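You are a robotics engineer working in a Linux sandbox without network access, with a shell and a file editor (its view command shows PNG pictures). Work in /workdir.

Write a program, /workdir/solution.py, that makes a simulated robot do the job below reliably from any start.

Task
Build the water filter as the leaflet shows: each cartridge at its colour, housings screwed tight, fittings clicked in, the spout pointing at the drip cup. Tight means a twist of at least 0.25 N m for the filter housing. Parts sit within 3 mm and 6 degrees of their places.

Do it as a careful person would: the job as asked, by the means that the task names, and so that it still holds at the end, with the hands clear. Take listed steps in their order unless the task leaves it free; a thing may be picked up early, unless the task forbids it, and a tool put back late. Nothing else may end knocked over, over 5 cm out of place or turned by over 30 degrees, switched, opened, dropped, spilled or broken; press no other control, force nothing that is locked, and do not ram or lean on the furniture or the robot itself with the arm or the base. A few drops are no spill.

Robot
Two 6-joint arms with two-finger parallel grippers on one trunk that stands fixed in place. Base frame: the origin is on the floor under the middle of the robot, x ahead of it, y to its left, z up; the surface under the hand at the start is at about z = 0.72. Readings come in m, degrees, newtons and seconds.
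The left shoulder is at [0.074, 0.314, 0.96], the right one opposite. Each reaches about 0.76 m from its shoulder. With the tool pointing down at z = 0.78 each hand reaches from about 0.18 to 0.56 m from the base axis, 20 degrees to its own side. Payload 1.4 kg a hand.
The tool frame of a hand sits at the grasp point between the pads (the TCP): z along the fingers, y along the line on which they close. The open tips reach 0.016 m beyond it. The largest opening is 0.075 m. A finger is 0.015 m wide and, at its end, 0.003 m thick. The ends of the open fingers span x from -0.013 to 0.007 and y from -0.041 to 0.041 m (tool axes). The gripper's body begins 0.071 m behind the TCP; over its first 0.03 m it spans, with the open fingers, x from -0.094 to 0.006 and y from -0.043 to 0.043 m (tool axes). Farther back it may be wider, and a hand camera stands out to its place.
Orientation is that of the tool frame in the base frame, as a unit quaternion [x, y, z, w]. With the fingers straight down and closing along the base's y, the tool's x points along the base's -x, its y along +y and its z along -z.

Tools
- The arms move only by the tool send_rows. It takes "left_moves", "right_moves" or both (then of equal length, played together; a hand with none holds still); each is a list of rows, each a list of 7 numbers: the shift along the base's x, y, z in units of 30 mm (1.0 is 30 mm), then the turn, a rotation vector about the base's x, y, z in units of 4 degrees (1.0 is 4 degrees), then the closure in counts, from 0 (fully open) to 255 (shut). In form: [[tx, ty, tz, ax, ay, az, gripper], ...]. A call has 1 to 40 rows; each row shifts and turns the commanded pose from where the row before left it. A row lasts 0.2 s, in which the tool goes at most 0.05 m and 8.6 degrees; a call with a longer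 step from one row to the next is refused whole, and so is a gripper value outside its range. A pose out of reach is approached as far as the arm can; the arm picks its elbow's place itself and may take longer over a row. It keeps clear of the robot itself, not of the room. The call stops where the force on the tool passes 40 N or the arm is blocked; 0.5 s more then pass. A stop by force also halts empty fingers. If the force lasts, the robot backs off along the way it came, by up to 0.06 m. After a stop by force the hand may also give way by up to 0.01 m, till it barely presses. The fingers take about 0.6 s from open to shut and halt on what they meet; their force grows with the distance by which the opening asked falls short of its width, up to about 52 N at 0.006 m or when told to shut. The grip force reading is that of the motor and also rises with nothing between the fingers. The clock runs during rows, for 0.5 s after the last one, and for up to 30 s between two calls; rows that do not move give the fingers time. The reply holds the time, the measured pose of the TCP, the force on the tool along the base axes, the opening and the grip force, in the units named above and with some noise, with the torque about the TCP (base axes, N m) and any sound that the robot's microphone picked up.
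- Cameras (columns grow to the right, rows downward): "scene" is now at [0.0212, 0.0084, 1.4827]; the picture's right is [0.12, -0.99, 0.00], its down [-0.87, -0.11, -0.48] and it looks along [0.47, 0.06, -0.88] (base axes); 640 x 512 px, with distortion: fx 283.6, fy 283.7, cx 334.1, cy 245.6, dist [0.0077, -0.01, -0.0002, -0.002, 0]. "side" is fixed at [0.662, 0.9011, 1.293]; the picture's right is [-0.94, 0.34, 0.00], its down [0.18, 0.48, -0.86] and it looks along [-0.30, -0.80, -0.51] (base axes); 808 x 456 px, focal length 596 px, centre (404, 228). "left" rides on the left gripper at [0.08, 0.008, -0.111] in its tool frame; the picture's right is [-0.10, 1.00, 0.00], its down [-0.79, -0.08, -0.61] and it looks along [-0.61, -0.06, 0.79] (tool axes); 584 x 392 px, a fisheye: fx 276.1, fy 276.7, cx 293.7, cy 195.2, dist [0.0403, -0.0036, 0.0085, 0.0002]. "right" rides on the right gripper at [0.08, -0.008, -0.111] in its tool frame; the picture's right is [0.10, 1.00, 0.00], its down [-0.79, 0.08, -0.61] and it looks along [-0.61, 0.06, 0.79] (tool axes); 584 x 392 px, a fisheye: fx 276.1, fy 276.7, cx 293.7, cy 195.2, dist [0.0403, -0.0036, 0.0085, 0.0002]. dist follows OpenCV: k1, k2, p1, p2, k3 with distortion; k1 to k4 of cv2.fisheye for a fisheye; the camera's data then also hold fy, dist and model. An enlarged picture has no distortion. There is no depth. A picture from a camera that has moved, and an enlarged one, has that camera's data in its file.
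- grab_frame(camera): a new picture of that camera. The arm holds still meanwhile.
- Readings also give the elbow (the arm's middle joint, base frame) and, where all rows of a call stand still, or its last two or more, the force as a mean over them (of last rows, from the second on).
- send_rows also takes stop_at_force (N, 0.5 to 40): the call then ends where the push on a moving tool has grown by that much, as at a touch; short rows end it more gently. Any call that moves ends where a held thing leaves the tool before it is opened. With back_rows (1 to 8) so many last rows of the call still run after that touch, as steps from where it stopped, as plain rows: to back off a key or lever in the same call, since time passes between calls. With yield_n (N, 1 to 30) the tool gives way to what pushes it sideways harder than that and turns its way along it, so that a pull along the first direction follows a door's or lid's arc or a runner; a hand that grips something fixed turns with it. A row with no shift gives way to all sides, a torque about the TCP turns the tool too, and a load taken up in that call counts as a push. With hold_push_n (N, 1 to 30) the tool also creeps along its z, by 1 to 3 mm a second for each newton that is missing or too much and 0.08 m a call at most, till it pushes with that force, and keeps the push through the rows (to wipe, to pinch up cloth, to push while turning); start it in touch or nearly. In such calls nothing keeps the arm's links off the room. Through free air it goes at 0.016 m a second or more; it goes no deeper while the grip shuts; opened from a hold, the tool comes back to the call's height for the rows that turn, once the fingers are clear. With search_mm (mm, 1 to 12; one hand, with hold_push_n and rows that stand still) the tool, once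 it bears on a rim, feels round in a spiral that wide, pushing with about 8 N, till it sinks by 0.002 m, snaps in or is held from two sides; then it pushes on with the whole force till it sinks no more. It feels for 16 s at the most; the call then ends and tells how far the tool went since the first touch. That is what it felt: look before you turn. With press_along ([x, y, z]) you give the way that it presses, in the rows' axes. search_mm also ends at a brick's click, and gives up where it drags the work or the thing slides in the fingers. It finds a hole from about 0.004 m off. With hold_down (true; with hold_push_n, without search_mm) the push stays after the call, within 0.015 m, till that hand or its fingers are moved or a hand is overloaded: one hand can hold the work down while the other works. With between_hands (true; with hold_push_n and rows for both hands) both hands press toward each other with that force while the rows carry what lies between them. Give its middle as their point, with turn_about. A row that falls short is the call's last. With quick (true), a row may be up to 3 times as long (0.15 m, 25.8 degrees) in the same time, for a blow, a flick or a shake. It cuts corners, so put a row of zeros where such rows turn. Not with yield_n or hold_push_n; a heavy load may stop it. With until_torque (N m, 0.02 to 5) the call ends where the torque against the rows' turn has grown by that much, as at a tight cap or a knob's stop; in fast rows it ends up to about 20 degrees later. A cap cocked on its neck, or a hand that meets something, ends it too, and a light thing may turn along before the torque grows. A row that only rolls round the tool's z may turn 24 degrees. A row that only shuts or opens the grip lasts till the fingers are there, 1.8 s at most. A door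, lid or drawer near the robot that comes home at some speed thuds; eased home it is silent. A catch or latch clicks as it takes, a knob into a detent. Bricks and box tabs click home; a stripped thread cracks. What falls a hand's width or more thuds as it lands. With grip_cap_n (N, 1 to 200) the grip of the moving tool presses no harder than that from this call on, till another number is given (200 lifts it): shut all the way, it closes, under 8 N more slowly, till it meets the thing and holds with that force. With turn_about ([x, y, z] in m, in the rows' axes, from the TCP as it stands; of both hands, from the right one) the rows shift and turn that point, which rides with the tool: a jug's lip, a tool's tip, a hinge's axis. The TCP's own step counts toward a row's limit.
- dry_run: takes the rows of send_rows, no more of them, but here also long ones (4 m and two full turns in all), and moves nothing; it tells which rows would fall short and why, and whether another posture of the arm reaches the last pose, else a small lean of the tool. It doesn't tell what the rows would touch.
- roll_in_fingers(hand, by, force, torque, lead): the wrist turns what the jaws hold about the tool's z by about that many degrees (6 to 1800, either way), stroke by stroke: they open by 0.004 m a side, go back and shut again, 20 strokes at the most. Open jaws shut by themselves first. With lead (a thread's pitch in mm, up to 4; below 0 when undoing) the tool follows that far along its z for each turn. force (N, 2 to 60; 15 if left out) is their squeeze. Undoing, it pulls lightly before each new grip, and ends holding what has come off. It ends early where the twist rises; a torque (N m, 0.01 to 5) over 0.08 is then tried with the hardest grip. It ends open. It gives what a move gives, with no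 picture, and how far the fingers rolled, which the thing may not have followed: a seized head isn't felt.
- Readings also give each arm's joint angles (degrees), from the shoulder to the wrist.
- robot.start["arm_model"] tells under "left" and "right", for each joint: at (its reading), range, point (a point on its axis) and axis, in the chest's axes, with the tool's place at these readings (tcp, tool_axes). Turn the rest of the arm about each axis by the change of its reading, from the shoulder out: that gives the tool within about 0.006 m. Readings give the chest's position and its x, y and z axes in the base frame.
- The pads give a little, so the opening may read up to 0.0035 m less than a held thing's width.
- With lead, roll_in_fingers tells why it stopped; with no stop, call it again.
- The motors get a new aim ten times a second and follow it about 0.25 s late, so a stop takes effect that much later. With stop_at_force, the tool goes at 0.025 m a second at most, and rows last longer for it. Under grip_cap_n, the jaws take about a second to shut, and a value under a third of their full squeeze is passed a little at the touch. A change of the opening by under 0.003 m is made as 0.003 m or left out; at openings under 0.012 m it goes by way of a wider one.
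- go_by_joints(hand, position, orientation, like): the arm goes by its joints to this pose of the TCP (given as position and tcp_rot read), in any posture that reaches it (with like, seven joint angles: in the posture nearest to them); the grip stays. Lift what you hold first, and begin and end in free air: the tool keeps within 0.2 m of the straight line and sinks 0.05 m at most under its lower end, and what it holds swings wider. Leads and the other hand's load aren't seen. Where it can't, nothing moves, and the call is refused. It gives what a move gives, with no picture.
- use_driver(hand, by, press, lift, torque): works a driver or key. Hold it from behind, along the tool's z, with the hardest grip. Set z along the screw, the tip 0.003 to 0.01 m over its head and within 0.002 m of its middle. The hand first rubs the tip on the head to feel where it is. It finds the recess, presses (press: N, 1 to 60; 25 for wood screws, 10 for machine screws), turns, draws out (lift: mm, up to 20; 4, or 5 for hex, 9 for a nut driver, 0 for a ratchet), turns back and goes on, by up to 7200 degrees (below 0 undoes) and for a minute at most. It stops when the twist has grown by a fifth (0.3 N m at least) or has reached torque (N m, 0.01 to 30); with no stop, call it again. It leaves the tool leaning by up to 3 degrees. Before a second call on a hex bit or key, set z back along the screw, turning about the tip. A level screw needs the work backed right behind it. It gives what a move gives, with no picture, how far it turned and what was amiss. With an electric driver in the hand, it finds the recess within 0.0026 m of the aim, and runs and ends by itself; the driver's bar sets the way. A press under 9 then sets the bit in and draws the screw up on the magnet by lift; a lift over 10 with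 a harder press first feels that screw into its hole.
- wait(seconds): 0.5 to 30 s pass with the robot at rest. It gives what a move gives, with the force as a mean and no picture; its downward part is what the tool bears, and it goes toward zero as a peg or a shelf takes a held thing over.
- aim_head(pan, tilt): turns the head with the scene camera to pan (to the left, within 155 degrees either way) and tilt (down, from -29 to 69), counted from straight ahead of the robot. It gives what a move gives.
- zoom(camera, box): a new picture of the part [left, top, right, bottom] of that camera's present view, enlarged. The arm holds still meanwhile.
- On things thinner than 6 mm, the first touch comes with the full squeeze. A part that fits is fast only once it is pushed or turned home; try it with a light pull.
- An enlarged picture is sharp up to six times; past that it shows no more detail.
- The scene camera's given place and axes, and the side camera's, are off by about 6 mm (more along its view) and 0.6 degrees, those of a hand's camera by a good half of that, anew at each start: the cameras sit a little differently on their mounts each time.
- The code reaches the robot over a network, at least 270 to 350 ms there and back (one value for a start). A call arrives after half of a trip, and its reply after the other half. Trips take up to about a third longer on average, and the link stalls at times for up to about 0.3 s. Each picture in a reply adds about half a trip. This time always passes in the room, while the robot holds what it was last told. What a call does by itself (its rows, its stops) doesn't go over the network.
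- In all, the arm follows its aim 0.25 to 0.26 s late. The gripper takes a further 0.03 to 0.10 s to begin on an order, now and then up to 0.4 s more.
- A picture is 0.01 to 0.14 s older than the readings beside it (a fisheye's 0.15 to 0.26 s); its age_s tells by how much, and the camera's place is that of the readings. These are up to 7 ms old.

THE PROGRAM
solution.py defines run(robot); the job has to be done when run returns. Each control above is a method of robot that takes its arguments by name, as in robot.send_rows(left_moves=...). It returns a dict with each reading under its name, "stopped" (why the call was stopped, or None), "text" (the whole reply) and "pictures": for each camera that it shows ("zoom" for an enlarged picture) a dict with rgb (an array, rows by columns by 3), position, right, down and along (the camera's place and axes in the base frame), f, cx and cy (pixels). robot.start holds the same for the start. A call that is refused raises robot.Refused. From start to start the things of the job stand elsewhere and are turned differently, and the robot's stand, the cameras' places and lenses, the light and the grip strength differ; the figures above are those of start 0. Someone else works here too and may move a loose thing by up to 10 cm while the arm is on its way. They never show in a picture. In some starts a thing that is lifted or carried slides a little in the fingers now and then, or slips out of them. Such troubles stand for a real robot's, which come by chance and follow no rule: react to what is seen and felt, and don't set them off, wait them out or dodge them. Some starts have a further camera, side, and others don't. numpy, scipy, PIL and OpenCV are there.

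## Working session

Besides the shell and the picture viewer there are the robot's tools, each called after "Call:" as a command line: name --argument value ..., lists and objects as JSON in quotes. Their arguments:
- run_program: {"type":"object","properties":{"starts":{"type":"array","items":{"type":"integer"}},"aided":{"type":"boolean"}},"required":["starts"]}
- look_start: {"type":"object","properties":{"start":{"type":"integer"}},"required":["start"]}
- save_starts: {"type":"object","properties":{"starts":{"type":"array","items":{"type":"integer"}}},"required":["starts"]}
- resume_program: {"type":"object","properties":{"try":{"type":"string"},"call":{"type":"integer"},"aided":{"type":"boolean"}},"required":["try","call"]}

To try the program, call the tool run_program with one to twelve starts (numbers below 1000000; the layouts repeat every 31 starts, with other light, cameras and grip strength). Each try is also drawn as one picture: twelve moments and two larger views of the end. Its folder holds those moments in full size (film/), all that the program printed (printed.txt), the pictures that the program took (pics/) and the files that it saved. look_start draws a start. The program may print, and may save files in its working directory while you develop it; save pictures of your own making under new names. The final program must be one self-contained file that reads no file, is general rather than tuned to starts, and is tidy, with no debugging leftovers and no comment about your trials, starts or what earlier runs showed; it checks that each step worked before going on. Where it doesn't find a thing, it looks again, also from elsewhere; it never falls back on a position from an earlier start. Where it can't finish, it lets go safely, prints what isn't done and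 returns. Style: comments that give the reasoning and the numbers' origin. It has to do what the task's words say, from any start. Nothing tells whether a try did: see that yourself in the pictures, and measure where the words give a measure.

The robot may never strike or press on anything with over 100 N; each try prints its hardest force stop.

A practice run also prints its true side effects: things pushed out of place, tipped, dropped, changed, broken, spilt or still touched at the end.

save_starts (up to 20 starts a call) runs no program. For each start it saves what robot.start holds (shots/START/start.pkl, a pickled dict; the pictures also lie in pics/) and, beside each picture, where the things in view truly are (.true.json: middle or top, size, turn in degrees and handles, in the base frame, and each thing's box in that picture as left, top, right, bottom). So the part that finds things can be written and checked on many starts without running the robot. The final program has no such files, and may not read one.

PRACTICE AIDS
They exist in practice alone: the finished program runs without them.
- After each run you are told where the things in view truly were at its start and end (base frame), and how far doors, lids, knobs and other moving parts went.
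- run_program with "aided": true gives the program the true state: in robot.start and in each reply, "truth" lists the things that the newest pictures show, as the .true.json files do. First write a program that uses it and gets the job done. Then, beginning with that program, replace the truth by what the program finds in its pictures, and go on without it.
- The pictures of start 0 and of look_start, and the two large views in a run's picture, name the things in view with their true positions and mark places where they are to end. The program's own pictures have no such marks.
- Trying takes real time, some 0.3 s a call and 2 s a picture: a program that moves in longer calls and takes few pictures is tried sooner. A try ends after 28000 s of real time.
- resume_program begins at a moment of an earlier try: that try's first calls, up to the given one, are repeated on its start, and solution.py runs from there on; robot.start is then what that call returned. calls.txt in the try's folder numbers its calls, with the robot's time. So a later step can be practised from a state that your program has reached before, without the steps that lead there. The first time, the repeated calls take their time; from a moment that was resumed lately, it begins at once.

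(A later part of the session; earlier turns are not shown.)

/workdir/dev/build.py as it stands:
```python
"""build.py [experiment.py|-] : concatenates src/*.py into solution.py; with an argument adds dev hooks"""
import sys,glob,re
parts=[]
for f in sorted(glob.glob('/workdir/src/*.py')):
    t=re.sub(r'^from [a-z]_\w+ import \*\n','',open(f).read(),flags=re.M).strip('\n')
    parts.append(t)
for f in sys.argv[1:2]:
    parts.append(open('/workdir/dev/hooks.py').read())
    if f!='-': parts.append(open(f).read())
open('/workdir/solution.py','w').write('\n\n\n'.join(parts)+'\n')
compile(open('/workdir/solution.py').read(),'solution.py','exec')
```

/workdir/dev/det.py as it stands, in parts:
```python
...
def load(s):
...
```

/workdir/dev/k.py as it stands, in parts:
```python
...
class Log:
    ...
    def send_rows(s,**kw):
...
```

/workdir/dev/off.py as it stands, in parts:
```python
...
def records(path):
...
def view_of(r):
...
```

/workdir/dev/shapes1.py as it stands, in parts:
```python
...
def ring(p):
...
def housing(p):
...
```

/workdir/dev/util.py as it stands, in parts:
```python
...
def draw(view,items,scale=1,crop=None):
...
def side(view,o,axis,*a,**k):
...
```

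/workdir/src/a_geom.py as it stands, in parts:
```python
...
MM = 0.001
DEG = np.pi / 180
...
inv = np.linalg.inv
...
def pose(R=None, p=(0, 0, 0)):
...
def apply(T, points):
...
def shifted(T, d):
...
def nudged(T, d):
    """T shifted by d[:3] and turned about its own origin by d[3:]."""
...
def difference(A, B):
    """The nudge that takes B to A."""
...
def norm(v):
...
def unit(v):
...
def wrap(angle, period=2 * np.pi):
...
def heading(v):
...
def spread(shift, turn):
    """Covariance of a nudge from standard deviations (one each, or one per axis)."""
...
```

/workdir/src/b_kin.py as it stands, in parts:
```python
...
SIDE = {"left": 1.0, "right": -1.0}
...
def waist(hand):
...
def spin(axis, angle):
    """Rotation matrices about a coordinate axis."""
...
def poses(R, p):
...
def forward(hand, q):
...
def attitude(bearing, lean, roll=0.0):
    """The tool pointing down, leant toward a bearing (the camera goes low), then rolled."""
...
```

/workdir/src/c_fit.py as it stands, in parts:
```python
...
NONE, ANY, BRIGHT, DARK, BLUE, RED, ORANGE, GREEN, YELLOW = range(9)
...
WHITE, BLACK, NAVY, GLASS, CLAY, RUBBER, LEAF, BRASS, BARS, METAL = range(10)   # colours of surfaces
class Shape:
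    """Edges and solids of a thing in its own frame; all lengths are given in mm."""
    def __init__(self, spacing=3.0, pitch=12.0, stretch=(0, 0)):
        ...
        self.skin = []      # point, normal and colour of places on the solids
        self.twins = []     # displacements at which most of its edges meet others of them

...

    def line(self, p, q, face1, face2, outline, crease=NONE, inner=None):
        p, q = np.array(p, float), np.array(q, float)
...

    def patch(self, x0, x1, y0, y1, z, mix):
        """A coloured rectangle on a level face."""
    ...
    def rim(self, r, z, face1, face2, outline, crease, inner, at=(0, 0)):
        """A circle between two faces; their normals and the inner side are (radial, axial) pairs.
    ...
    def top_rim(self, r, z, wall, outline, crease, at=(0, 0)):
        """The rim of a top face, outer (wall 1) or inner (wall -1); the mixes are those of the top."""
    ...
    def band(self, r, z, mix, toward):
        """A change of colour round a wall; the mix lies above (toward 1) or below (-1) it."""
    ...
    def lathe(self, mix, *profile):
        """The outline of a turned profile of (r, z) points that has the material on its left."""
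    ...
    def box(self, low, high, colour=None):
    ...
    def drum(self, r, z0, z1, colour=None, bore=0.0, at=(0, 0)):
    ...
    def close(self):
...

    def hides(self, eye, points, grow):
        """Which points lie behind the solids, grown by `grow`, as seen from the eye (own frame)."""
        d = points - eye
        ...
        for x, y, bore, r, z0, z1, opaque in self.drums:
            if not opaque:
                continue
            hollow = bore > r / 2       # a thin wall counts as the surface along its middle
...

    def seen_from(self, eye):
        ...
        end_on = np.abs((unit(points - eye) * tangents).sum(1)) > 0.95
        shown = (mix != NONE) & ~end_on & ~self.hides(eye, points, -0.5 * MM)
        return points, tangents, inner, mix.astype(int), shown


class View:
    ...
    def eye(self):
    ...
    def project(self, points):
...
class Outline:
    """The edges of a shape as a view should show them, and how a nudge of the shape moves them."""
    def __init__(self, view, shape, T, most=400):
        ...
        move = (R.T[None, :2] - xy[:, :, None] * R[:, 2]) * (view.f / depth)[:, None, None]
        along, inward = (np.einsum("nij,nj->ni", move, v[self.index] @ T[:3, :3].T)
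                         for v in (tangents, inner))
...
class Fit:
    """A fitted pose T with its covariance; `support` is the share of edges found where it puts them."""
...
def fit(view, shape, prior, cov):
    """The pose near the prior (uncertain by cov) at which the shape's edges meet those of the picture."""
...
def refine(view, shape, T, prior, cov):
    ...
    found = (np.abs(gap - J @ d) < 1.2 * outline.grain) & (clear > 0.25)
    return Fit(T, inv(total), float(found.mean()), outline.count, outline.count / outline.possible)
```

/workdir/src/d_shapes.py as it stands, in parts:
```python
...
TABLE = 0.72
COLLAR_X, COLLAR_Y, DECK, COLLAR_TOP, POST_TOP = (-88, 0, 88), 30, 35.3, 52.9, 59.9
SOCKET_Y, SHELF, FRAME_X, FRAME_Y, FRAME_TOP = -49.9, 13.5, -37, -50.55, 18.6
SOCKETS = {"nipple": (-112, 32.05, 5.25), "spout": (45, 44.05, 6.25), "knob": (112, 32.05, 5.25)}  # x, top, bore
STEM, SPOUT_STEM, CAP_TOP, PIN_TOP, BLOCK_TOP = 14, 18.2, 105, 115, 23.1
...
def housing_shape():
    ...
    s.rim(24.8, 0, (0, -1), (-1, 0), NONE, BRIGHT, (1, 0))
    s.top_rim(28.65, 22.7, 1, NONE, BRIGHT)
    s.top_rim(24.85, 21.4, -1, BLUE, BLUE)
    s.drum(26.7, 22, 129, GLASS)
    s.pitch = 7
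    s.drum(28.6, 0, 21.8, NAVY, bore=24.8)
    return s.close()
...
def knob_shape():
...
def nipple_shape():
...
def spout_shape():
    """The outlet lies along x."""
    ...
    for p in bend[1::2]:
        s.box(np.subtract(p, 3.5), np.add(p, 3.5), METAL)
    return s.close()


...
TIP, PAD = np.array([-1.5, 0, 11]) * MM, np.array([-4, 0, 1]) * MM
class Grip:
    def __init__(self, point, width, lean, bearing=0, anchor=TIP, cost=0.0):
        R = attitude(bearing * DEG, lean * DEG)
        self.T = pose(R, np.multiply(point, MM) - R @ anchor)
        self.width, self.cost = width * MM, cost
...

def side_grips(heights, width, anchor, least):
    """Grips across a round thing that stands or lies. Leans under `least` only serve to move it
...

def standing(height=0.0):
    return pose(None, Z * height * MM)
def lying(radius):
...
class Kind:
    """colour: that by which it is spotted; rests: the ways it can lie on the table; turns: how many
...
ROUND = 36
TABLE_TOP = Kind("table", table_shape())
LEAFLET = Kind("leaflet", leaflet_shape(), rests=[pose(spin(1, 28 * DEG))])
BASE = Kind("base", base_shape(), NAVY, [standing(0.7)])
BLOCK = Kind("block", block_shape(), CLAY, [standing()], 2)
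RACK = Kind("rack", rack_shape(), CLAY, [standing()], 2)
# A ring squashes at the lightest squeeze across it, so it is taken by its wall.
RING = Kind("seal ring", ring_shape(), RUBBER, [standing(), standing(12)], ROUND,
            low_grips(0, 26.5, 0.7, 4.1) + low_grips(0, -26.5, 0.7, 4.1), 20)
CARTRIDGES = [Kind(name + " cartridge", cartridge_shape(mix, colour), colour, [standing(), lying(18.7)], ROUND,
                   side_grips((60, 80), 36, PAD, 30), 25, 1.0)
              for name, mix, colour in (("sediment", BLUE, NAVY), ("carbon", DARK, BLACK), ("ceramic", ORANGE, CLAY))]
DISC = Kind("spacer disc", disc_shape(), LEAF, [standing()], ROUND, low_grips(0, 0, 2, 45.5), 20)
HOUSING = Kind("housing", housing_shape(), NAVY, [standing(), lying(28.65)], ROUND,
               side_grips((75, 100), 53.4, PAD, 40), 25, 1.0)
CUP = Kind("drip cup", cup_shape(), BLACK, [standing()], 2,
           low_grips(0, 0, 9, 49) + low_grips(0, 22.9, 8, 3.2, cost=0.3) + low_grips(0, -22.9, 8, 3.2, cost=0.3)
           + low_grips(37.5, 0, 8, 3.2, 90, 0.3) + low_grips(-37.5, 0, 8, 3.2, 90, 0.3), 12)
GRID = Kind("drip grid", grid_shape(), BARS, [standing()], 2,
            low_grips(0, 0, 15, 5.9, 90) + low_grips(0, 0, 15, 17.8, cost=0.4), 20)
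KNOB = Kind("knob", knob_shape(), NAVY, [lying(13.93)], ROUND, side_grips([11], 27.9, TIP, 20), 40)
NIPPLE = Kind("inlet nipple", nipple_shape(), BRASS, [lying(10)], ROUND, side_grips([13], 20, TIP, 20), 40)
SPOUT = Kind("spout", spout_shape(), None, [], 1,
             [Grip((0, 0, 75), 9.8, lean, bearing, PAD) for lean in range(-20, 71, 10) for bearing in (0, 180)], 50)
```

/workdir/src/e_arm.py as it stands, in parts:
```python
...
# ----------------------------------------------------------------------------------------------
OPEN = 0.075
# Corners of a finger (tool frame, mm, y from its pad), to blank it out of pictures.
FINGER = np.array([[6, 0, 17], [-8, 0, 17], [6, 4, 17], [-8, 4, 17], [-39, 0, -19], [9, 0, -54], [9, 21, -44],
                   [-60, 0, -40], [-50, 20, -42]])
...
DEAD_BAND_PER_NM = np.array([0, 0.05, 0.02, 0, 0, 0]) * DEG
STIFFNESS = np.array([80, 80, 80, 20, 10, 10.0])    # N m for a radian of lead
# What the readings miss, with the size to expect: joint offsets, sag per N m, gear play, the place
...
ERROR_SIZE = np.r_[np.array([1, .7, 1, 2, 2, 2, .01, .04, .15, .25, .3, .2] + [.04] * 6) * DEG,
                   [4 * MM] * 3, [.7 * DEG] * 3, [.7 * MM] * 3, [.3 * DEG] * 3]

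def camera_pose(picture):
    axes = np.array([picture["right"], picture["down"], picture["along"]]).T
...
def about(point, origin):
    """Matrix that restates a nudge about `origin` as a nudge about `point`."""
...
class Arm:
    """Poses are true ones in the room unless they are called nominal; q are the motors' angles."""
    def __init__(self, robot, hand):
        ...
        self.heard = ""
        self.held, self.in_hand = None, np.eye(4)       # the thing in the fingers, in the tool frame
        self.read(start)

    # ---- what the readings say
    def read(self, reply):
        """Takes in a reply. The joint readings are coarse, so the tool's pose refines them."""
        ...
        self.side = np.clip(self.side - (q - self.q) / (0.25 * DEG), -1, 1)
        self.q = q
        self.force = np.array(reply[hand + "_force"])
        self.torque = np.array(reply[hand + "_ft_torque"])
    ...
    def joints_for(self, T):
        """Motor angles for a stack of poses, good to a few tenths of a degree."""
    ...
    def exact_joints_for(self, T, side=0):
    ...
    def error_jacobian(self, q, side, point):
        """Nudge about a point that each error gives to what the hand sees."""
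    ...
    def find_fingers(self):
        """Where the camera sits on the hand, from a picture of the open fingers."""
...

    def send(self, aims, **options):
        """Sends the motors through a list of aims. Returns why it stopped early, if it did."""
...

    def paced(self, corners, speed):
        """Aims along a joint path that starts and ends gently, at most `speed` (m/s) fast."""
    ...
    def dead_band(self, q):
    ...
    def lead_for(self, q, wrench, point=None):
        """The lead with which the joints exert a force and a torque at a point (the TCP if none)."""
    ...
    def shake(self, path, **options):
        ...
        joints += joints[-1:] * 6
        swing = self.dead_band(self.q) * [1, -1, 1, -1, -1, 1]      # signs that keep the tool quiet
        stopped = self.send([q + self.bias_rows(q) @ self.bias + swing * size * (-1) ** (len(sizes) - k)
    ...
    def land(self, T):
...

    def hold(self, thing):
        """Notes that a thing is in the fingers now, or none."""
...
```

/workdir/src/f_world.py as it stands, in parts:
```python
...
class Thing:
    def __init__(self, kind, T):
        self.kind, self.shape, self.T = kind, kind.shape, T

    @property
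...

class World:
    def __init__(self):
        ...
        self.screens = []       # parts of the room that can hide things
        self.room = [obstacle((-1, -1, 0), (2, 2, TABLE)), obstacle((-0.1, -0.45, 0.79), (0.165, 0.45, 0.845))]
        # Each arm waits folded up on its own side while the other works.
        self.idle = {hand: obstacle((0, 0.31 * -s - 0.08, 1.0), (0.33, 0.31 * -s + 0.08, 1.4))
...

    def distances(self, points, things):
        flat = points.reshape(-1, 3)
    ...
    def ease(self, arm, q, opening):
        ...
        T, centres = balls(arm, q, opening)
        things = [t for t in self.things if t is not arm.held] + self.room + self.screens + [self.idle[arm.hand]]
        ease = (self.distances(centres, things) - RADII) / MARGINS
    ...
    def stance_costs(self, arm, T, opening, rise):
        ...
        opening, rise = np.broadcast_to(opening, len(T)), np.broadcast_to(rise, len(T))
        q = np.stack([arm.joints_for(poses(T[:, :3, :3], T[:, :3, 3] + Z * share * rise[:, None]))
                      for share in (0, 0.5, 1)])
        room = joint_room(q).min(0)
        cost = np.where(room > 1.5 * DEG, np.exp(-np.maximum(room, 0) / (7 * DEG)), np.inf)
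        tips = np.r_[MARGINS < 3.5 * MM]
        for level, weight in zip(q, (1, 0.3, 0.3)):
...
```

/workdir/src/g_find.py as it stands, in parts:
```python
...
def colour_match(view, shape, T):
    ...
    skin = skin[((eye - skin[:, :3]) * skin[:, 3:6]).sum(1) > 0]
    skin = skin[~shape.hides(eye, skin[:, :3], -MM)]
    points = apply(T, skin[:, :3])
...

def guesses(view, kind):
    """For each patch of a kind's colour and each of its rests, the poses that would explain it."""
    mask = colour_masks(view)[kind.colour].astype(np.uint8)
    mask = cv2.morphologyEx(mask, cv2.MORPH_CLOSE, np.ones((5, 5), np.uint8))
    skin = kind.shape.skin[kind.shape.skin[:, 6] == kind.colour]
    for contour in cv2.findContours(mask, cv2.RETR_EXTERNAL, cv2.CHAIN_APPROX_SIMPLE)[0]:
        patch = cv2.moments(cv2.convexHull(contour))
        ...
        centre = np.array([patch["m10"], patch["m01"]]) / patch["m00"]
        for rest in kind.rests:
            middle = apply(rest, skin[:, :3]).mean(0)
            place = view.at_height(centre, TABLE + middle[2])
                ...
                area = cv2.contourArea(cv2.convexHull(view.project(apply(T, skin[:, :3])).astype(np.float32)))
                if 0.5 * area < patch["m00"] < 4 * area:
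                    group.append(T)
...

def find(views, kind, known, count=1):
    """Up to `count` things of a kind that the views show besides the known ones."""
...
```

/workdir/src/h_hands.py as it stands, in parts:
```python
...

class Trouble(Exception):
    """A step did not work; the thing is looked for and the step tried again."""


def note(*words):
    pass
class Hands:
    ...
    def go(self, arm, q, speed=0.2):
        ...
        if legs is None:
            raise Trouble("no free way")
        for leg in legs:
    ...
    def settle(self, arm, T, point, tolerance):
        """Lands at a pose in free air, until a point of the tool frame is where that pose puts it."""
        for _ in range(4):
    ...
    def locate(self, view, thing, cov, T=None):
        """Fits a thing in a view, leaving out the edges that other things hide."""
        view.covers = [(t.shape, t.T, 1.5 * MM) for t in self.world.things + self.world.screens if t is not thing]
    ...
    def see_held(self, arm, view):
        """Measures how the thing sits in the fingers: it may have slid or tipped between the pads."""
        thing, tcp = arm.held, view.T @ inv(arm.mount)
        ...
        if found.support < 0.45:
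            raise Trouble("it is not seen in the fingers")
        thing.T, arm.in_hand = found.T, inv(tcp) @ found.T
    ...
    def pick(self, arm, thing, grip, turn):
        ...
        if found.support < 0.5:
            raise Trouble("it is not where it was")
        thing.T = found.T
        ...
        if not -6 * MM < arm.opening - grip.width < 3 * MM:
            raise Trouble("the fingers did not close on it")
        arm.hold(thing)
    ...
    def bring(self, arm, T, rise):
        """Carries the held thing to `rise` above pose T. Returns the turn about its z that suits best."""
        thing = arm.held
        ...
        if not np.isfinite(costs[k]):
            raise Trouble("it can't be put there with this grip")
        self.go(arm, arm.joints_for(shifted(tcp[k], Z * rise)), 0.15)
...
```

View /workdir/pics/s.png

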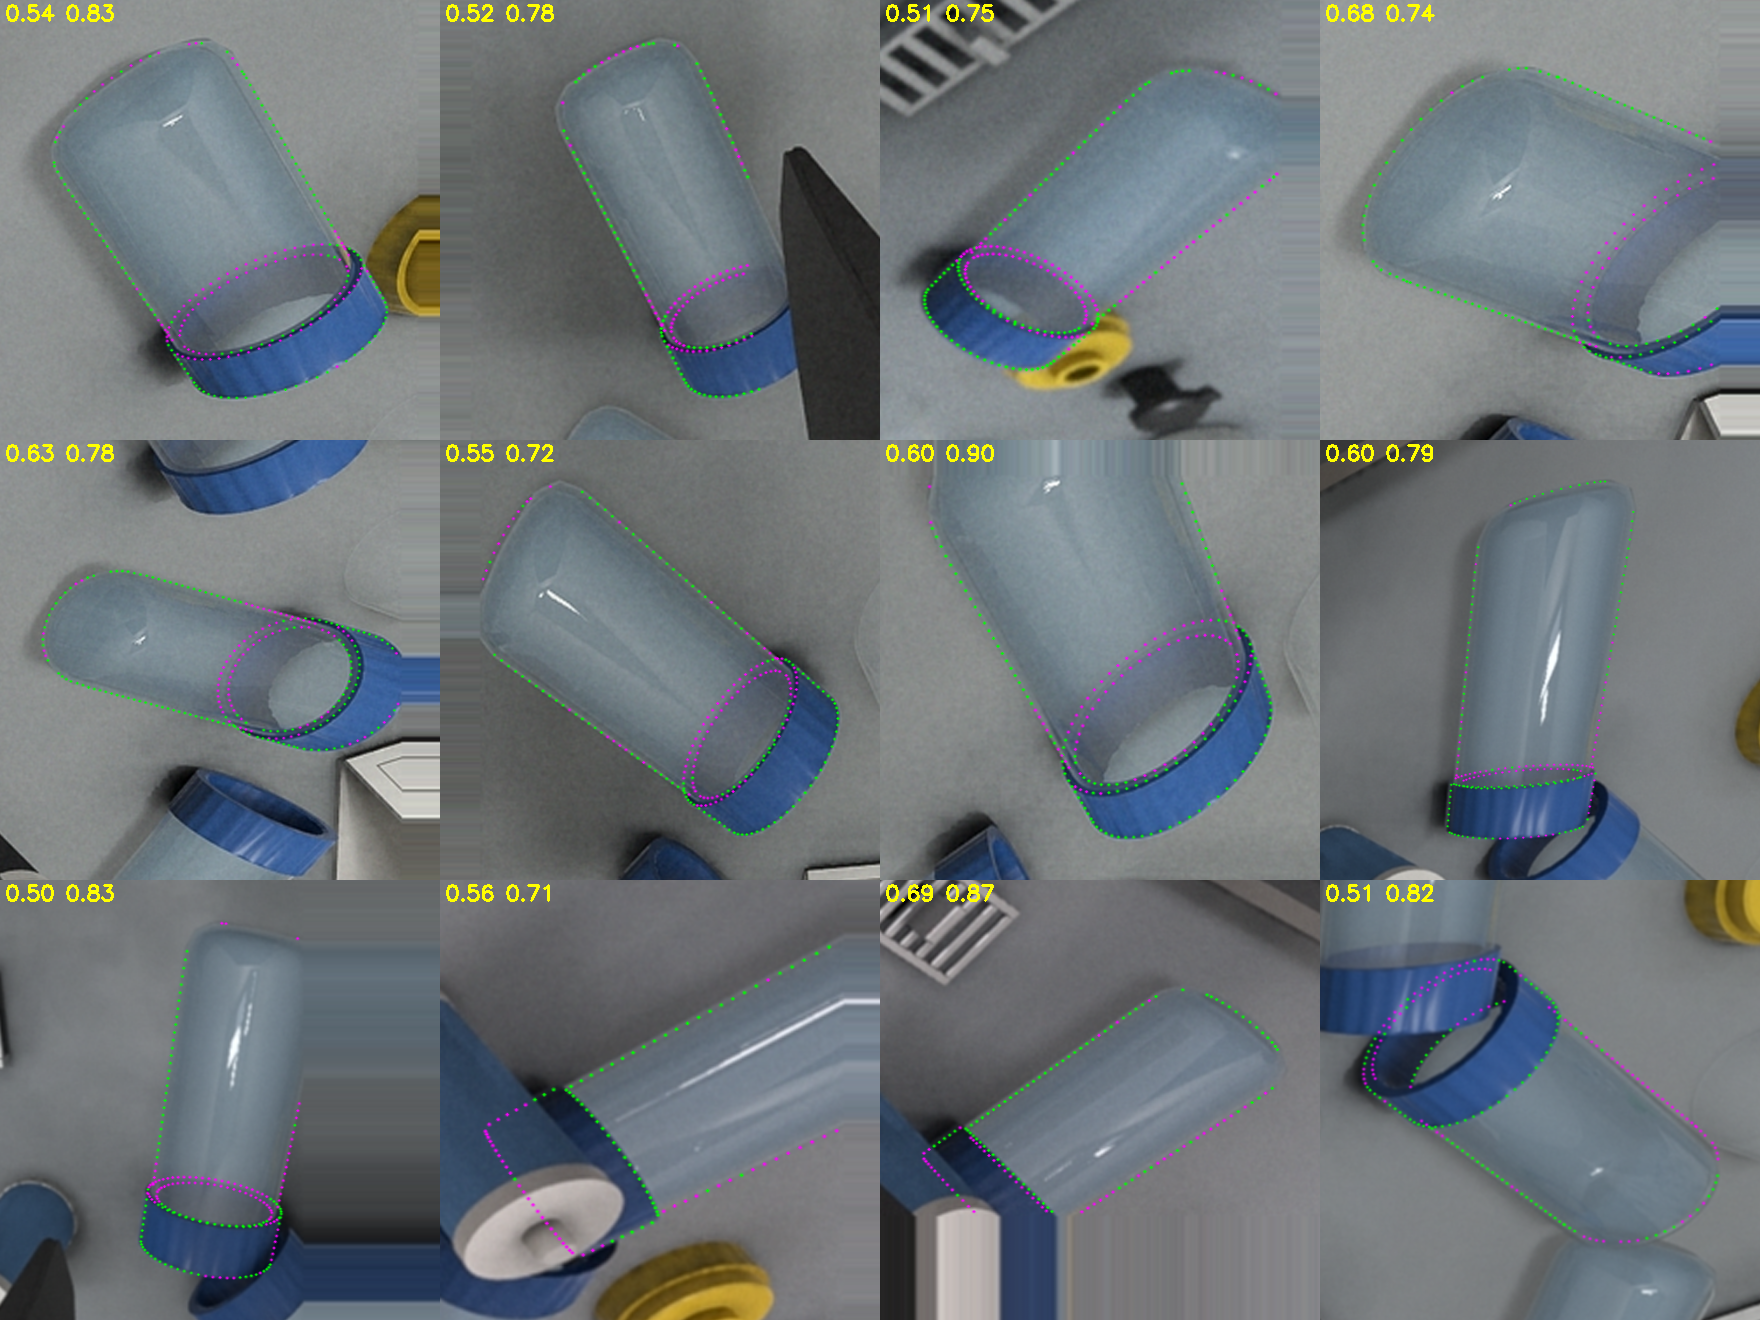

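```bash
cd /workdir; python3 - <<'E'
p='/workdir/src/c_fit.py';t=open(p).read()
t=t.replace('''    def hides(self, eye, points, grow):
        """Which points lie behind the solids, grown by `grow`, as seen from the eye (own frame)."""''','''    def hides(self, eye, points, grow, glass=False):
        """Which points lie behind the solids, grown by `grow`, as seen from the eye (own frame)."""''')
t=t.replace("            if not opaque:\n","            if not (opaque or glass):\n")
t=t.replace("~self.hides(eye, points, -0.5 * MM)","~self.hides(eye, points, -0.5 * MM, glass=True)")
open(p,'w').write(t)
p='/workdir/src/g_find.py';t=open(p).read()
t=t.replace("shape.hides(eye, skin[:, :3], -MM)","shape.hides(eye, skin[:, :3], -MM, glass=True)");open(p,'w').write(t)
E
python3 dev/build.py -; cat > /tmp/a.py <<'E'
import sys;sys.path[:0]=['/workdir/dev']
from det import *
import util
def mk(v):
    s = Shape(3, 14)
    s.lathe(BLUE, (24.8, 0), (28.65, 0), (28.65, 22.7), (26.7, 22.7))
    s.lathe(BLUE, (26.7, 24), (26.7, 110), (26.2, 119), (23.2, 125), (17, 129), (0, 130))
    s.rim(24.8, 0, (0, -1), (-1, 0), NONE, BRIGHT, (1, 0))
    if v in (0,1,3,4): s.top_rim(28.65, 22.7, 1, NONE, BRIGHT if v in (0,3) else ANY)
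    if v in (2,3,4): s.rim(26.7,22.7,(0,1),(1,0),NONE,BLUE,(1,-1))
    if v==5: s.band(28.65,22.7,BLUE,-1)
    s.drum(26.7, 22, 116, GLASS);s.drum(22,116,129,GLASS)
    s.pitch = 7
    s.drum(28.6, 0, 21.8, NAVY, bore=24.8)
    return s.close()
S=[mk(v) for v in range(6)];res={'lie':[],'stand':[],'held':[]}
for s in (0,1,11,13,15):
    L,V=load(s)
    for t in [t for t in L['truth'] if 'hous' in t['name']]:
        R=spin(2,t['yaw']*DEG)@spin(1,np.pi/2*(t['tilt']>30));T=pose(R,np.array(t['centre'])-R@[0,0,.065])
        for v in V:
            o=Outline(v,S[0],T)
            if o.count>.7*o.possible:
                F=[fit(v,sh,T,about_centre(sh,T,[3,3,2],[1,1,2])) for sh in S];res['lie' if t['tilt']>30 else 'stand'].append([(f.support,*(difference(f.T,T)[:3]@T[:3,:3]/MM)) for f in F])
for r in records('023_start0/fits.pkl')+records('024_start0/fits.pkl'):
    if r['kind']=='housing' and r['who']=='see_held':
        v=view_of(r);F=[fit(v,sh,r['T0'],r['cov']) for sh in S];res['held'].append([(f.support,*(difference(f.T,r['T'])[:3]/MM)) for f in F])
for k,a in res.items(): a=np.array(a);print(k,len(a),'sup',a[...,0].mean(0),np.percentile(a[...,0],20,axis=0),'rms',np.sqrt((a[...,1:]**2).sum(-1).mean(0)),'z',a[...,3].mean(0))
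E
python3 /tmp/a.py
```

```text
lie 32 sup [0.645 0.663 0.67  0.64  0.663 0.68 ] [0.558 0.565 0.565 0.564 0.565 0.615] rms [3.986 3.964 4.215 4.066 4.097 3.912] z [0.875 0.546 0.394 0.509 0.41  0.618]
stand 15 sup [0.689 0.697 0.706 0.645 0.647 0.613] [0.595 0.605 0.602 0.537 0.535 0.543] rms [2.573 2.549 2.561 2.368 2.343 2.457] z [-0.115 -0.104  0.597  0.247  0.225  0.879]
held 6 sup [0.809 0.806 0.805 0.722 0.763 0.794] [0.797 0.764 0.773 0.701 0.706 0.772] rms [1.572 1.582 1.627 1.428 0.972 1.592] z [-0.068 -0.073 -0.321 -0.252 -0.201 -0.068]
```

```bash
cd /workdir; cat dev/x5.py dev/x7.py dev/x8.py | cut -c1-260; sed -n '/^def run/,$p' runs/024_start0/solution.py | cut -c1-260; grep -h "seated\|PLAN" runs/016_start0/notes.txt runs/017_start0/notes.txt| head -14; grep "#4[4-7]" runs/024_start0/notes.txt | cut -c1-170 | head -30
```

```text
def run(robot):
    robot=Spy(robot);job=restore(robot,'016_start0/ck_rings.pkl');arm=job.arms['left']
    job.go(arm,arm.joints_for(pose(attitude(-30*DEG,55*DEG),[.5,.08,.87])));D={}
    def rec(tag,aims): arm.send(aims);D.setdefault(tag,[]).append((arm.aim,arm.q,np.array(arm.reply['left_joint angles']),arm.force,arm.torque,arm.reply['left_position']));dump('D',D)
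    for j,step in ((4,.12),(0,.06),(3,.12),(1,.12),(2,.12)):
        rec('j%d'%j,[arm.q])
        for k in range(20): rec('j%d'%j,[arm.aim+np.eye(6)[j]*step*DEG])
    s=np.array([1,-1,1,-1,-1,1])*DEG
    rng=np.random.default_rng(0);c=arm.aim.copy();band=arm.dead_band(arm.q)*np.sign(s)
    for k in range(12):
        a=c+rng.uniform(-.7,.7,6)*DEG
        rec('dither',[a+band*A for A in (1.9,1.9,-1.7,-1.7,1.5,1.5,-1.3,-1.3,1.15,1.15,-1,-1,.85,.85,-.7,-.7,0)])
    for k in range(12):
        a=c+rng.uniform(-.7,.7,6)*DEG
        rec('fast',[a+band*A for A in (3,-2.8,2.6,-2.4,2.2,-2,1.8,-1.6,1.4,-1.2,1,-.5,0)])
    for k in range(12):
        a=c+rng.uniform(-.7,.7,6)*DEG
        rec('oneside',[a+s*A for A in (-3,-3,-3,-2,-1.2,-.6,-.2,0)])
PAT=np.array([1,-1,1,-1,-1,1])
def shake(arm,path,A=2.5,fade=(2,1.6,1.3,1,.5,0),**k):
    band=arm.dead_band(arm.q)*PAT;path=list(path)+[path[-1]]*len(fade);amp=[A]*(len(path)-len(fade))+list(fade)
    r=arm.send([q+arm.bias+band*a*(-1)**(len(path)-i) for i,(q,a) in enumerate(zip(path,amp))],**k);arm.side=np.zeros(6);return r
def run(robot):
    robot=Spy(robot);job=restore(robot,'016_start0/ck_rings.pkl');of=lambda k:[t for t in job.world.things if t.kind is k]
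    thing=of(CARTRIDGES[1])[0];seat=at(0,COLLAR_Y,DECK);entry=24.6*MM;rise=.05
    cost,arm,grip,turn=job.direct_plan(thing,job.base.T@seat,rise);note('PLAN',cost,arm.hand,thing.kind.grips.index(grip),turn)
    job.pick(arm,thing,grip,turn);job.see_held(arm,job.frame(arm,thing));S=job.bring(arm,job.base.T@seat,rise);arm.bias=np.zeros(6)
    goal=lambda up,off=(0,0): shifted(job.base.T@seat@S,np.r_[off,up])@inv(arm.in_hand)
    J=lambda up,off=(0,0): arm.exact_joints_for(goal(up,off))
    def look():
        arm.held.T=arm.tcp@arm.in_hand;c=apply(job.base.T,[0,.01,.036])
        v=job.shoot(arm,np.vstack([arm.held.corners,c+.09*np.array([X,-X,Y,-Y])]));job.see_held(arm,v);job.see_base(arm,v)
    def state(): T=arm.tcp@arm.in_hand;return np.r_[(T[:3,3]-(job.base.T@seat)[:3,3])/MM,T[:2,2]/DEG]
    def land(up,off=(0,0),gain=.4,n=5):
        g=J(up,off);q=arm.q;shake(arm,[q+(g-q)*min(1,(k+1)/(n-2)) for k in range(n)]);arm.bias=arm.bias+gain*(g-arm.q)
    look()
    for g in (1,.5,.4): land(entry+.012,gain=g);note('land',state(),arm.bias/DEG);look()
    checkpoint(job,'hover')
    rng=np.random.default_rng(0)
    for rep in range(3):
      for size in (0,2,3.5):
        for name in ('straight','circle','wide'):
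            a=rng.uniform(0,6.28);off=size*MM*np.array([np.cos(a),np.sin(a)])
            land(entry+.006,off,.3);s0=state()
            if name=='straight': path=[J(entry+.006-.001*k,off) for k in range(1,15)]
            else:
                R=.002 if name=='circle' else .004;n=24 if name=='circle' else 32
                path=[J(entry+.003-.010*k/n,off+R*min(1,k/(n*.6),(n-k)/3)*np.array([np.cos(k*.7),np.sin(k*.7)])) for k in range(1,n+1)]
            shake(arm,path);s=state();note('TRY',name,off/MM,s0-np.r_[off/MM,0,0,0],s,'IN' if s[2]<entry/MM-3.5 else 'out')
            land(entry+.009,gain=0,n=6)
        look()
def run(robot):
    robot=Spy(robot);job=restore(robot,'022_start0/ck_discs.pkl');of=lambda k:[t for t in job.world.things if t.kind is k]
    job.base.T=pose(spin(2,-94.2*DEG),[.483,.079,.7207])
    for x,k,d in zip(COLLAR_X,CARTRIDGES,of(DISC)[::-1]): of(k)[0].T=job.base.T@at(x,COLLAR_Y,DECK);d.T=job.base.T@at(x,COLLAR_Y,DECK+CAP_TOP)
    for x,r in zip(COLLAR_X,of(RING)): r.T=job.base.T@at(x,COLLAR_Y,DECK)
    p=Put(job,of(HOUSING)[1],at(0,COLLAR_Y,DECK+4),111,of(DISC)[1]).fetch();p.enter();p.mate=None;p.aim=p.seat
    p.down(.03);p.enter(.0134,.012);p.look();job.S=p.S;checkpoint(job,'housing')
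def run(robot):
    robot=Spy(robot);job=restore(robot,'023_start0/ck_housing.pkl');of=lambda k:[t for t in job.world.things if t.kind is k]
    arm=job.arms['left'];thing=arm.held;seat=at(0,COLLAR_Y,DECK+4);c=(job.base.T@seat)[:3,3];T0=arm.tcp
    arm.hold(None);job.mounted.append(thing)
    ang=np.arange(-180,181,5)*DEG;Ts=np.array([turned(T0,Z*a,c) for a in ang]);q=arm.joints_for(Ts);ok=joint_room(q)>5*DEG
    job.world.things.remove(thing);e=job.world.ease(arm,np.nan_to_num(q),.068).min(1);job.world.things.append(thing);note('range',ang[ok&(e>1)]/DEG,e[ok])
    lo,hi=ang[ok&(e>1)].min(),ang[ok&(e>1)].max();lo=max(lo,-50*DEG);hi=min(hi,70*DEG)
    a=0;dz=0;total=0
    def arc(a0,a1,dz): return [arm.exact_joints_for(shifted(turned(T0,Z*x,c),Z*dz),0) for x in np.linspace(a0,a1,int(abs(a1-a0)/DEG/5)+2)[1:]]
    def twist():
        T=forward(arm.hand,arm.q);p=apply(inv(arm.tcp),c+Z*.1);p=apply(T,p);J=jacobian(arm.hand,arm.q,p)
        W=np.linalg.solve(J.T,STIFFNESS*(arm.aim-arm.q-arm.bias_rows(arm.q)@arm.bias));return W,(arm.torque+np.cross(T[:3,3]-p,arm.force))[2]
    for stroke in range(9):
        while a>lo+DEG:
            b=max(lo,a-20*DEG);st=arm.follow(arc(a,b,dz-.002),.1);d=difference(arm.tcp,turned(T0,Z*b,c));W,tz=twist();total+=a-b;a=b
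            note('turn',round(total/DEG),round(a/DEG),d/U6,W,tz,st);dz=min(dz,d[2])
            if d[5]>4*DEG or st: break
        else:
            arm.grip(.068);v=job.shoot(arm,np.vstack([thing.corners,c+.07*np.array([X,-X,Y,-Y])]));job.see_base(arm,v);f=job.locate(v,thing,spread(np.array([1,1,3])*MM,1*DEG));thing.T=f.T;note('H',f.support,rel(job,thing,seat))
            arm.follow(arc(a,hi,dz),.2);a=hi;arm.ease_to(shifted(turned(T0,Z*a,c),Z*dz));arm.grip(0,grip_cap_n=15);note('regrip',arm.opening/MM,arm.squeeze);continue
        break
    for k in range(3): arm.send([arm.aim]*3);note('hold',difference(arm.tcp,turned(T0,Z*a,c))/U6,*twist())
    arm.send([arm.q]*2);arm.grip(.068);v=job.shoot(arm,np.vstack([thing.corners,c+.07*np.array([X,-X,Y,-Y])]));job.see_base(arm,v);f=job.locate(v,thing,spread(np.array([1,1,3])*MM,1*DEG));thing.T=f.T;note('H',f.support,rel(job,thing,seat))
    job.lift(arm,.06);checkpoint(job,'screwed')

#38 0s PLAN seal ring 0.68 left 10 9
#64 111s seated 0.98 52 [ 0.5   0.22 -0.37  0.04 -0.6 ]
#64 111s PLAN seal ring 0.65 left 1 9
#88 144s seated 0.96 49 [ 0.51  0.29 -1.12 -0.27 -0.8 ]
#88 144s PLAN seal ring 0.66 left 13 10
#116 181s seated 0.96 45 [ 0.64  0.43 -0.89  0.51  0.18]
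#116 181s PLAN sediment cartridge 1.03 left 33 8
#148 227s seated 0.16 85 [ 5.27  1.46  8.17 -7.98 -7.23]
#148 227s PLAN carbon cartridge 1.04 left 43 12
#191 285s seated 0.8 112 [-0.09 -1.19  2.34 -0.33  0.79]
#191 285s PLAN ceramic cartridge 1.32 left 41 30
#233 340s seated 0.76 149 [ 0.02  0.75  3.35 -0.09 -0.33]
#233 340s PLAN spacer disc 1.05 left 6 32
#260 377s seated 0.14 83 [ 4.17 -1.74  5.67  7.39 -0.32]
#442 771s regrip 54.2 12.7
#443 773s turn 700 35 [ 0.22 -0.34 -2.31  1.05 -1.19  0.78] [-6.75 15.79 -0.27 -1.32 -2.69 -4.93] 0.05 None
#444 776s turn 720 15 [ 0.49 -0.41 -3.07  0.44 -0.88  0.75] [-5.26  7.8   0.81 -0.82 -0.87 -1.73] 0.1 None
#445 778s turn 740 -5 [ 1.19 -0.98 -3.27 -0.45 -0.79  0.93] [-4.55  5.95  0.94 -0.51 -0.54 -1.09] 0.24 None
#446 781s turn 760 -25 [ 2.17 -1.97 -3.18 -1.09 -0.75  1.49] [-3.62  5.68  2.73 -0.02  0.16 -0.91] 0.32 None
#447 784s turn 780 -45 [ 3.13 -4.02 -2.13 -0.66 -0.47  1.44] [ 8.32  2.11 -3.93 -0.17  0.53 -1.64] 0.46 None
#448 785s turn 785 -50 [ 3.57 -4.98 -2.34 -0.53 -0.62  1.13] [ 7.37  2.69 -2.92  0.02  0.67 -1.64] 0.45 None
#450 786s base sup 0.82 n 187 sh 0.43 [-0.16 -0.18 -0.26 -0.08  0.01 -0.07]
#450 786s H 0.62 [ 0.44  0.04 -0.14  0.85  0.44]
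#453 796s regrip 53.3 13.7
#454 798s turn 805 35 [ 3.3   0.4  -1.75  0.33 -1.88  1.04] [-7.46 11.29  1.47 -1.18 -1.42 -3.22] 0.27 None
#455 801s turn 825 15 [ 7.82 -1.16 -1.9  -0.97 -1.64  1.17] [-14.1   11.45   4.01  -1.12  -1.09  -2.26] 0.36 None
#456 803s turn 845 -5 [ 5.53 -4.29 -1.7  -1.38 -1.44  0.67] [-10.49   8.7    5.1   -0.47  -0.02  -1.18] 0.32 None
#457 806s turn 865 -25 [ 3.48 -5.52 -1.26 -1.33 -1.2   0.55] [-6.79  6.87  4.02  0.03  0.16 -0.68] 0.27 None
#458 808s turn 885 -45 [ 2.62 -7.82 -0.62 -0.89 -0.78  0.44] [ 6.27  3.24 -3.4  -0.18  0.4  -1.38] 0.25 None
#459 809s turn 890 -50 [ 2.38 -8.66 -0.51 -1.16 -0.82  0.11] [ 6.52  3.18 -1.77  0.43  0.83 -1.47] 0.39 None
#461 811s base sup 0.80 n 171 sh 0.39 [-3.7  -0.59 -0.16  0.04  0.17 -1.2 ]
#461 811s H 0.62 [ 0.71  0.24 -0.19  0.55  0.2 ]
#464 820s regrip 53.4 8.9
#465 822s hold [-1.48 -0.31 -4.7   0.49  0.4  -0.06] [-7.86 21.24 -3.38 -3.84 -2.01 -7.42] -0.02
#466 823s hold [-1.48 -0.31 -4.7   0.49  0.4  -0.06] [-7.86 21.24 -3.38 -3.84 -2.01 -7.42] 0.04
#467 825s hold [-1.48 -0.31 -4.7   0.49  0.4  -0.06] [-7.86 21.24 -3.38 -3.84 -2.01 -7.42] 0.04
#470 827s base sup 0.96 n 97 sh 0.23 [ 0.62 -0.25  1.19 -0.3  -0.2   0.01]
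#470 827s H 0.6 [-0.68  0.48 -0.93 -0.1   0.84]
```

```bash
cd /workdir; python3 - <<'E'
def sub(p,*pairs):
    t=open(p).read()
    for a,b in pairs:
        assert a in t,(p,a)
        t=t.replace(a,b)
    open(p,'w').write(t)
sub('src/c_fit.py',
("        self.twins = []  ","        self.clarity = 1.0  # the share of its edges that a good picture shows\n        self.twins = []  "),
("    return Fit(T, inv(total), float(found.mean()), outline.count, outline.count / outline.possible)",
 "    return Fit(T, inv(total), float(found.mean()) / shape.clarity, outline.count, outline.count / outline.possible)"))
sub('src/d_shapes.py',
('''    s.top_rim(28.65, 22.7, 1, NONE, BRIGHT)
    s.top_rim(24.85, 21.4, -1, BLUE, BLUE)
    s.drum(26.7, 22, 129, GLASS)
    s.pitch = 7
''','''    s.top_rim(28.65, 22.7, 1, NONE, ANY)
    s.drum(26.7, 22, 116, GLASS)
    s.drum(22, 116, 129, GLASS)
    s.pitch, s.clarity = 7, 0.8
'''),
('''        s.box(np.subtract(p, 3.5), np.add(p, 3.5), METAL)
''','''        s.box(np.subtract(p, 3.5), np.add(p, 3.5), METAL)
    s.clarity = 0.85
'''),
('''    def __init__(self, point, width, lean, bearing=0, anchor=TIP, cost=0.0):
        R = attitude(bearing * DEG, lean * DEG)
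''','''    """cost: how ill it suits the final placing; infinite if it only serves to move the thing about."""

    def __init__(self, point, width, lean, bearing=0, anchor=TIP, cost=0.0, roll=0):
        R = attitude(bearing * DEG, lean * DEG, roll * DEG)
'''))
t=open('src/d_shapes.py').read()
a=t.index("def side_grips");b=t.index("def standing")
t=t[:a]+'''def side_grips(heights, width, anchor, least=np.inf):
    """Grips across a round thing that stands or lies. Under a lean of `least` the camera would not
    see past the thing to where it is to go. Leans near 55 suit both a lying and a standing thing."""
    return [Grip((0, 0, z), width, lean, anchor=anchor,
                 cost=max(0, (least + 20 - lean) / 30) if least <= lean <= 90 else np.inf)
            for z in heights for lean in (-130, -110, -90, -70, -50, -20, 0, 20, 30, 40, 50, 55, 60, 70, 80, 90, 110, 130)]


def end_grips(low, high):
    """Grips on the two ends of a short thing, for when its sides are barred."""
    return [Grip((0, 0, (low + high) / 2), high - low, 90, cost=np.inf, roll=roll) for roll in (90, -90)]


'''+t[b:]
t=t.replace("RUBBER, [standing(), standing(12)], ROUND","RUBBER, [standing()], ROUND")
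t=t.replace("side_grips((75, 100), 53.4, PAD, 40), 25, 1.0)","side_grips((75, 100), 53.4, PAD, 40) + side_grips((45, 90), 53.4, TIP), 25, 1.0)")
a=t.index("KNOB = Kind")
t=t[:a]+'''KNOB = Kind("knob", knob_shape(), NAVY, [lying(13.93)], ROUND,
            side_grips([12], 27.9, TIP, 20) + side_grips([-9], 10, TIP) + end_grips(-STEM, 22.2), 45)
NIPPLE = Kind("inlet nipple", nipple_shape(), BRASS, [lying(10)], ROUND,
              side_grips([15], 20, TIP, 20) + side_grips([-9], 10, TIP) + end_grips(-STEM, 38.3), 45)
SPOUT = Kind("spout", spout_shape(), None, [], 1,
             [Grip((0, 0, z), 9.8, lean, bearing, PAD, cost + abs(np.sin(bearing * DEG)) / 2)
              for z, cost in ((50, 0), (75, 0.1), (92, 0.6)) for lean in range(-20, 71, 10) for bearing in range(0, 360, 30)], 50)
'''
open('src/d_shapes.py','w').write(t)

sub('src/e_arm.py',
('''OPEN = 0.075
''','''OPEN = 0.075
ROW = np.repeat([30 * MM, 4 * DEG], 3)      # the units of a row
'''),
('''def camera_pose(picture):''','''class Trouble(Exception):
    """A step did not work. The hands are emptied, lost things are looked for, and it is tried again."""


def camera_pose(picture):'''),
('''        self.q = q
        self.force''','''        self.q, self.angles = q, a
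        self.heard += str(reply.get("heard") or "")
        self.force'''))
t=open('src/e_arm.py').read()
a=t.index("    def send(self");b=t.index("    def paced")
t=t[:a]+'''    def agree(self):
        """Rows are steps from the pose last commanded, which is not reported. A move by joints to
        where the arm stands makes it known."""
        aim, T = self.q, forward(self.hand, self.q)
        self.read(self.robot.go_by_joints(hand=self.hand, position=T[:3, 3].tolist(), like=list(self.angles),
                                          orientation=Rotation.from_matrix(T[:3, :3]).as_quat().tolist()))
        self.aim = aim

    def send(self, aims, **options):
        """Sends the motors through a list of aims. Returns why it stopped early, if it did."""
        if not np.all(np.isfinite(aims)):
            raise Trouble("the pose is out of reach")
        path = [self.aim]
        for aim in aims:
            step = difference(forward(self.hand, aim), forward(self.hand, path[-1]))
            parts = int(max(norm(step[:3]) / 0.048, norm(step[3:]) / (8.2 * DEG))) + 1
            path += list(np.linspace(path[-1], aim, parts + 1)[1:])
        for first in range(0, len(path) - 1, 40):
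            part = np.array(path[first:first + 41])
            T = forward(self.hand, part)
            rows = [[*(difference(b, a) / ROW).tolist(), self.closure] for a, b in zip(T, T[1:])]
            reply = self.robot.send_rows(**{self.hand + "_moves": rows}, **options)
            self.read(reply)
            self.aim = part[-1]
            if reply["stopped"] or "out of reach" in reply["text"]:
                self.aim = self.q       # a call that ends early leaves the aim where the arm is
                return reply["stopped"] or "the pose is out of reach"
        return None

'''+t[b:]
t=t.replace("swing = self.dead_band(self.q) * [1, -1, 1, -1, -1, 1]      # signs that keep the tool quiet","swing = self.dead_band(self.q) * QUIET")
t=t.replace("STIFFNESS = np","QUIET = np.array([1, -1, 1, -1, -1, 1])     # joints that swing this way together hardly move the tool\nSTIFFNESS = np")
t=t.replace('''    def hold(self, thing):''','''    def exert(self, wrench, point):
        """Bears on what the hand holds with a force and a torque at a point of the tool frame. The
        joints are shaken, so that friction neither takes it up nor shows in the readings."""
        aim = self.q + self.bias_rows(self.q) @ self.bias
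        aim += self.lead_for(self.q, wrench, apply(forward(self.hand, self.q), point))
        swing = self.dead_band(self.q) * QUIET
        return self.send([aim + size * swing for size in (1.5, -1.5, 1.3, -1.1, 0.9, -0.5, 0, 0, 0)])

    def relax(self):
        return self.send([self.q + self.bias_rows(self.q) @ self.bias] * 2)

    def hold(self, thing):''')
t=t.replace('''        self.held, self.in_hand = None, np.eye(4)       # the thing in the fingers, in the tool frame
''','''        self.held, self.in_hand = None, np.eye(4)       # the thing in the fingers, in the tool frame
        self.width = OPEN - SPARE                       # how wide it is there
''').replace('''OPEN = 0.075
''','''OPEN = 0.075
SPARE = 14 * MM     # the fingers come and go this much wider than the thing
''')
a=t.index("    def line(self");b=t.index("    def shake")
t=t[:a]+t[b:]
open('src/e_arm.py','w').write(t)

sub('src/f_world.py',
('''    def __init__(self, kind, T):
        self.kind, self.shape, self.T = kind, kind.shape, T
''','''    def __init__(self, kind, T, holder=None):
        self.kind, self.shape, self.T = kind, kind.shape, T
        self.holder = holder    # the thing that it rides on
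        self.lost = False       # whether it has to be looked for
'''),
('''class World:''','''def upward(T):
    """The way by which open fingers leave a thing: up, as far as the plane of their pads allows."""
    return unit(Z - T[..., :3, 1] * T[..., 2:3, 1])


class World:'''),
("T[:, :3, 3] + Z * share * rise[:, None]","T[:, :3, 3] + upward(T) * share * rise[:, None]"),
('''        cost = np.where(room > 1.5 * DEG, np.exp(-np.maximum(room, 0) / (7 * DEG)), np.inf)
''','''        tilt = np.abs(T[:, 2, 1])       # of the line on which the fingers close
        cost = np.where((room > 1.5 * DEG) & (tilt < 0.66), np.exp(-np.maximum(room, 0) / (7 * DEG)) + tilt ** 2, np.inf)
'''),
('''    def distances(self''','''    def move(self, thing, T):
        """Gives a thing a new pose, along with what rides on it."""
        change = T @ inv(thing.T)
        for other in self.things:
            if other.holder is thing:
                other.T = change @ other.T
        thing.T = T

    def others(self, thing):
        """Everything that may hide a thing or be in its way."""
        return [t for t in self.things + self.screens if t is not thing]

    def distances(self'''),
("things = [t for t in self.things if t is not arm.held] + self.room + self.screens + [self.idle[arm.hand]]","things = self.others(arm.held) + self.room + [self.idle[arm.hand]]"))

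sub('src/g_find.py',
('''def guesses(view, kind):
    """For each patch of a kind's colour and each of its rests, the poses that would explain it."""
    mask = colour_masks(view)[kind.colour].astype(np.uint8)
    mask = cv2.morphologyEx(mask, cv2.MORPH_CLOSE, np.ones((5, 5), np.uint8))
    skin = kind.shape.skin[kind.shape.skin[:, 6] == kind.colour]
''','''def guesses(view, kind, known=(), levels=(0,)):
    """For each patch of a kind's colour and each of its rests, on the table or at some level (mm) above
    it, the poses that would explain the patch."""
    mask = colour_masks(view)[kind.colour].astype(np.uint8)
    for thing in known:
        points = apply(thing.T, thing.shape.skin[thing.shape.skin[:, 6] == kind.colour, :3])
        if len(points) and np.all((points - view.eye) @ view.T[:3, 2] > 0.03):
            hull = cv2.convexHull(view.project(points).astype(np.int32))
            cv2.polylines(cv2.fillConvexPoly(mask, hull, 0), [hull], True, 0, 5)
    mask = cv2.morphologyEx(cv2.morphologyEx(mask, cv2.MORPH_CLOSE, np.ones((5, 5))), cv2.MORPH_OPEN, np.ones((3, 3)))
    skin = kind.shape.skin[kind.shape.skin[:, 6] == kind.colour]
'''),
("        for rest in kind.rests:\n","        for rest in [standing(level) @ rest for level in levels for rest in kind.rests]:\n"),
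("if 0.5 * area < patch","if 0.3 * area < patch"),
("def find(views, kind, known, count=1):","def find(views, kind, known, count=1, levels=(0,)):"),
("guesses(view, kind):\n            sure","guesses(view, kind, known, levels):\n            sure"))
E
cat > src/h_plan.py <<'E'
from g_find import *

# ----------------------------------------------------------------------------------------------
# Choosing grips. Where no one grip serves both where a thing is and where it is to go, it is put
# down on the table on the way, turned or stood up, and taken anew by either hand.
# ----------------------------------------------------------------------------------------------
EASY = 3.5      # a move that costs less needs no stop on the way
STOP = 1.5      # what a stop costs


def rise_for(thing, T, tcp):
    """How far the hand has to come down from above, for fingertips and thing to be clear at first."""
    top = apply(T, thing.shape.corners)[:, 2].max()
    return np.maximum(top + 25 * MM - tcp[..., 2, 3], 35 * MM)


class Planner:
    def __init__(self, world, arms):
        self.world, self.arms = world, list(arms)
        self.draw = np.random.default_rng(2)
        self.whim = 0.0     # noise on the costs, so that a step that failed is tried another way

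    def grip_costs(self, thing, T, rise=0.0, allowed=True):
        """For each arm and grip of a thing at pose T: what its best turn costs, and which turn that is."""
        kind, before = thing.kind, thing.T
        costs = np.full((len(self.arms), len(kind.grips), len(kind.turns)), np.inf)
        thing.T = T
        for arm, row, mask in zip(self.arms, costs, np.broadcast_to(allowed, costs.shape[:2])):
            grips = [grip for grip, wanted in zip(kind.grips, mask) if wanted]
            if grips:
                tcp = (T @ kind.turns @ np.array([grip.T for grip in grips])[:, None]).reshape(-1, 4, 4)
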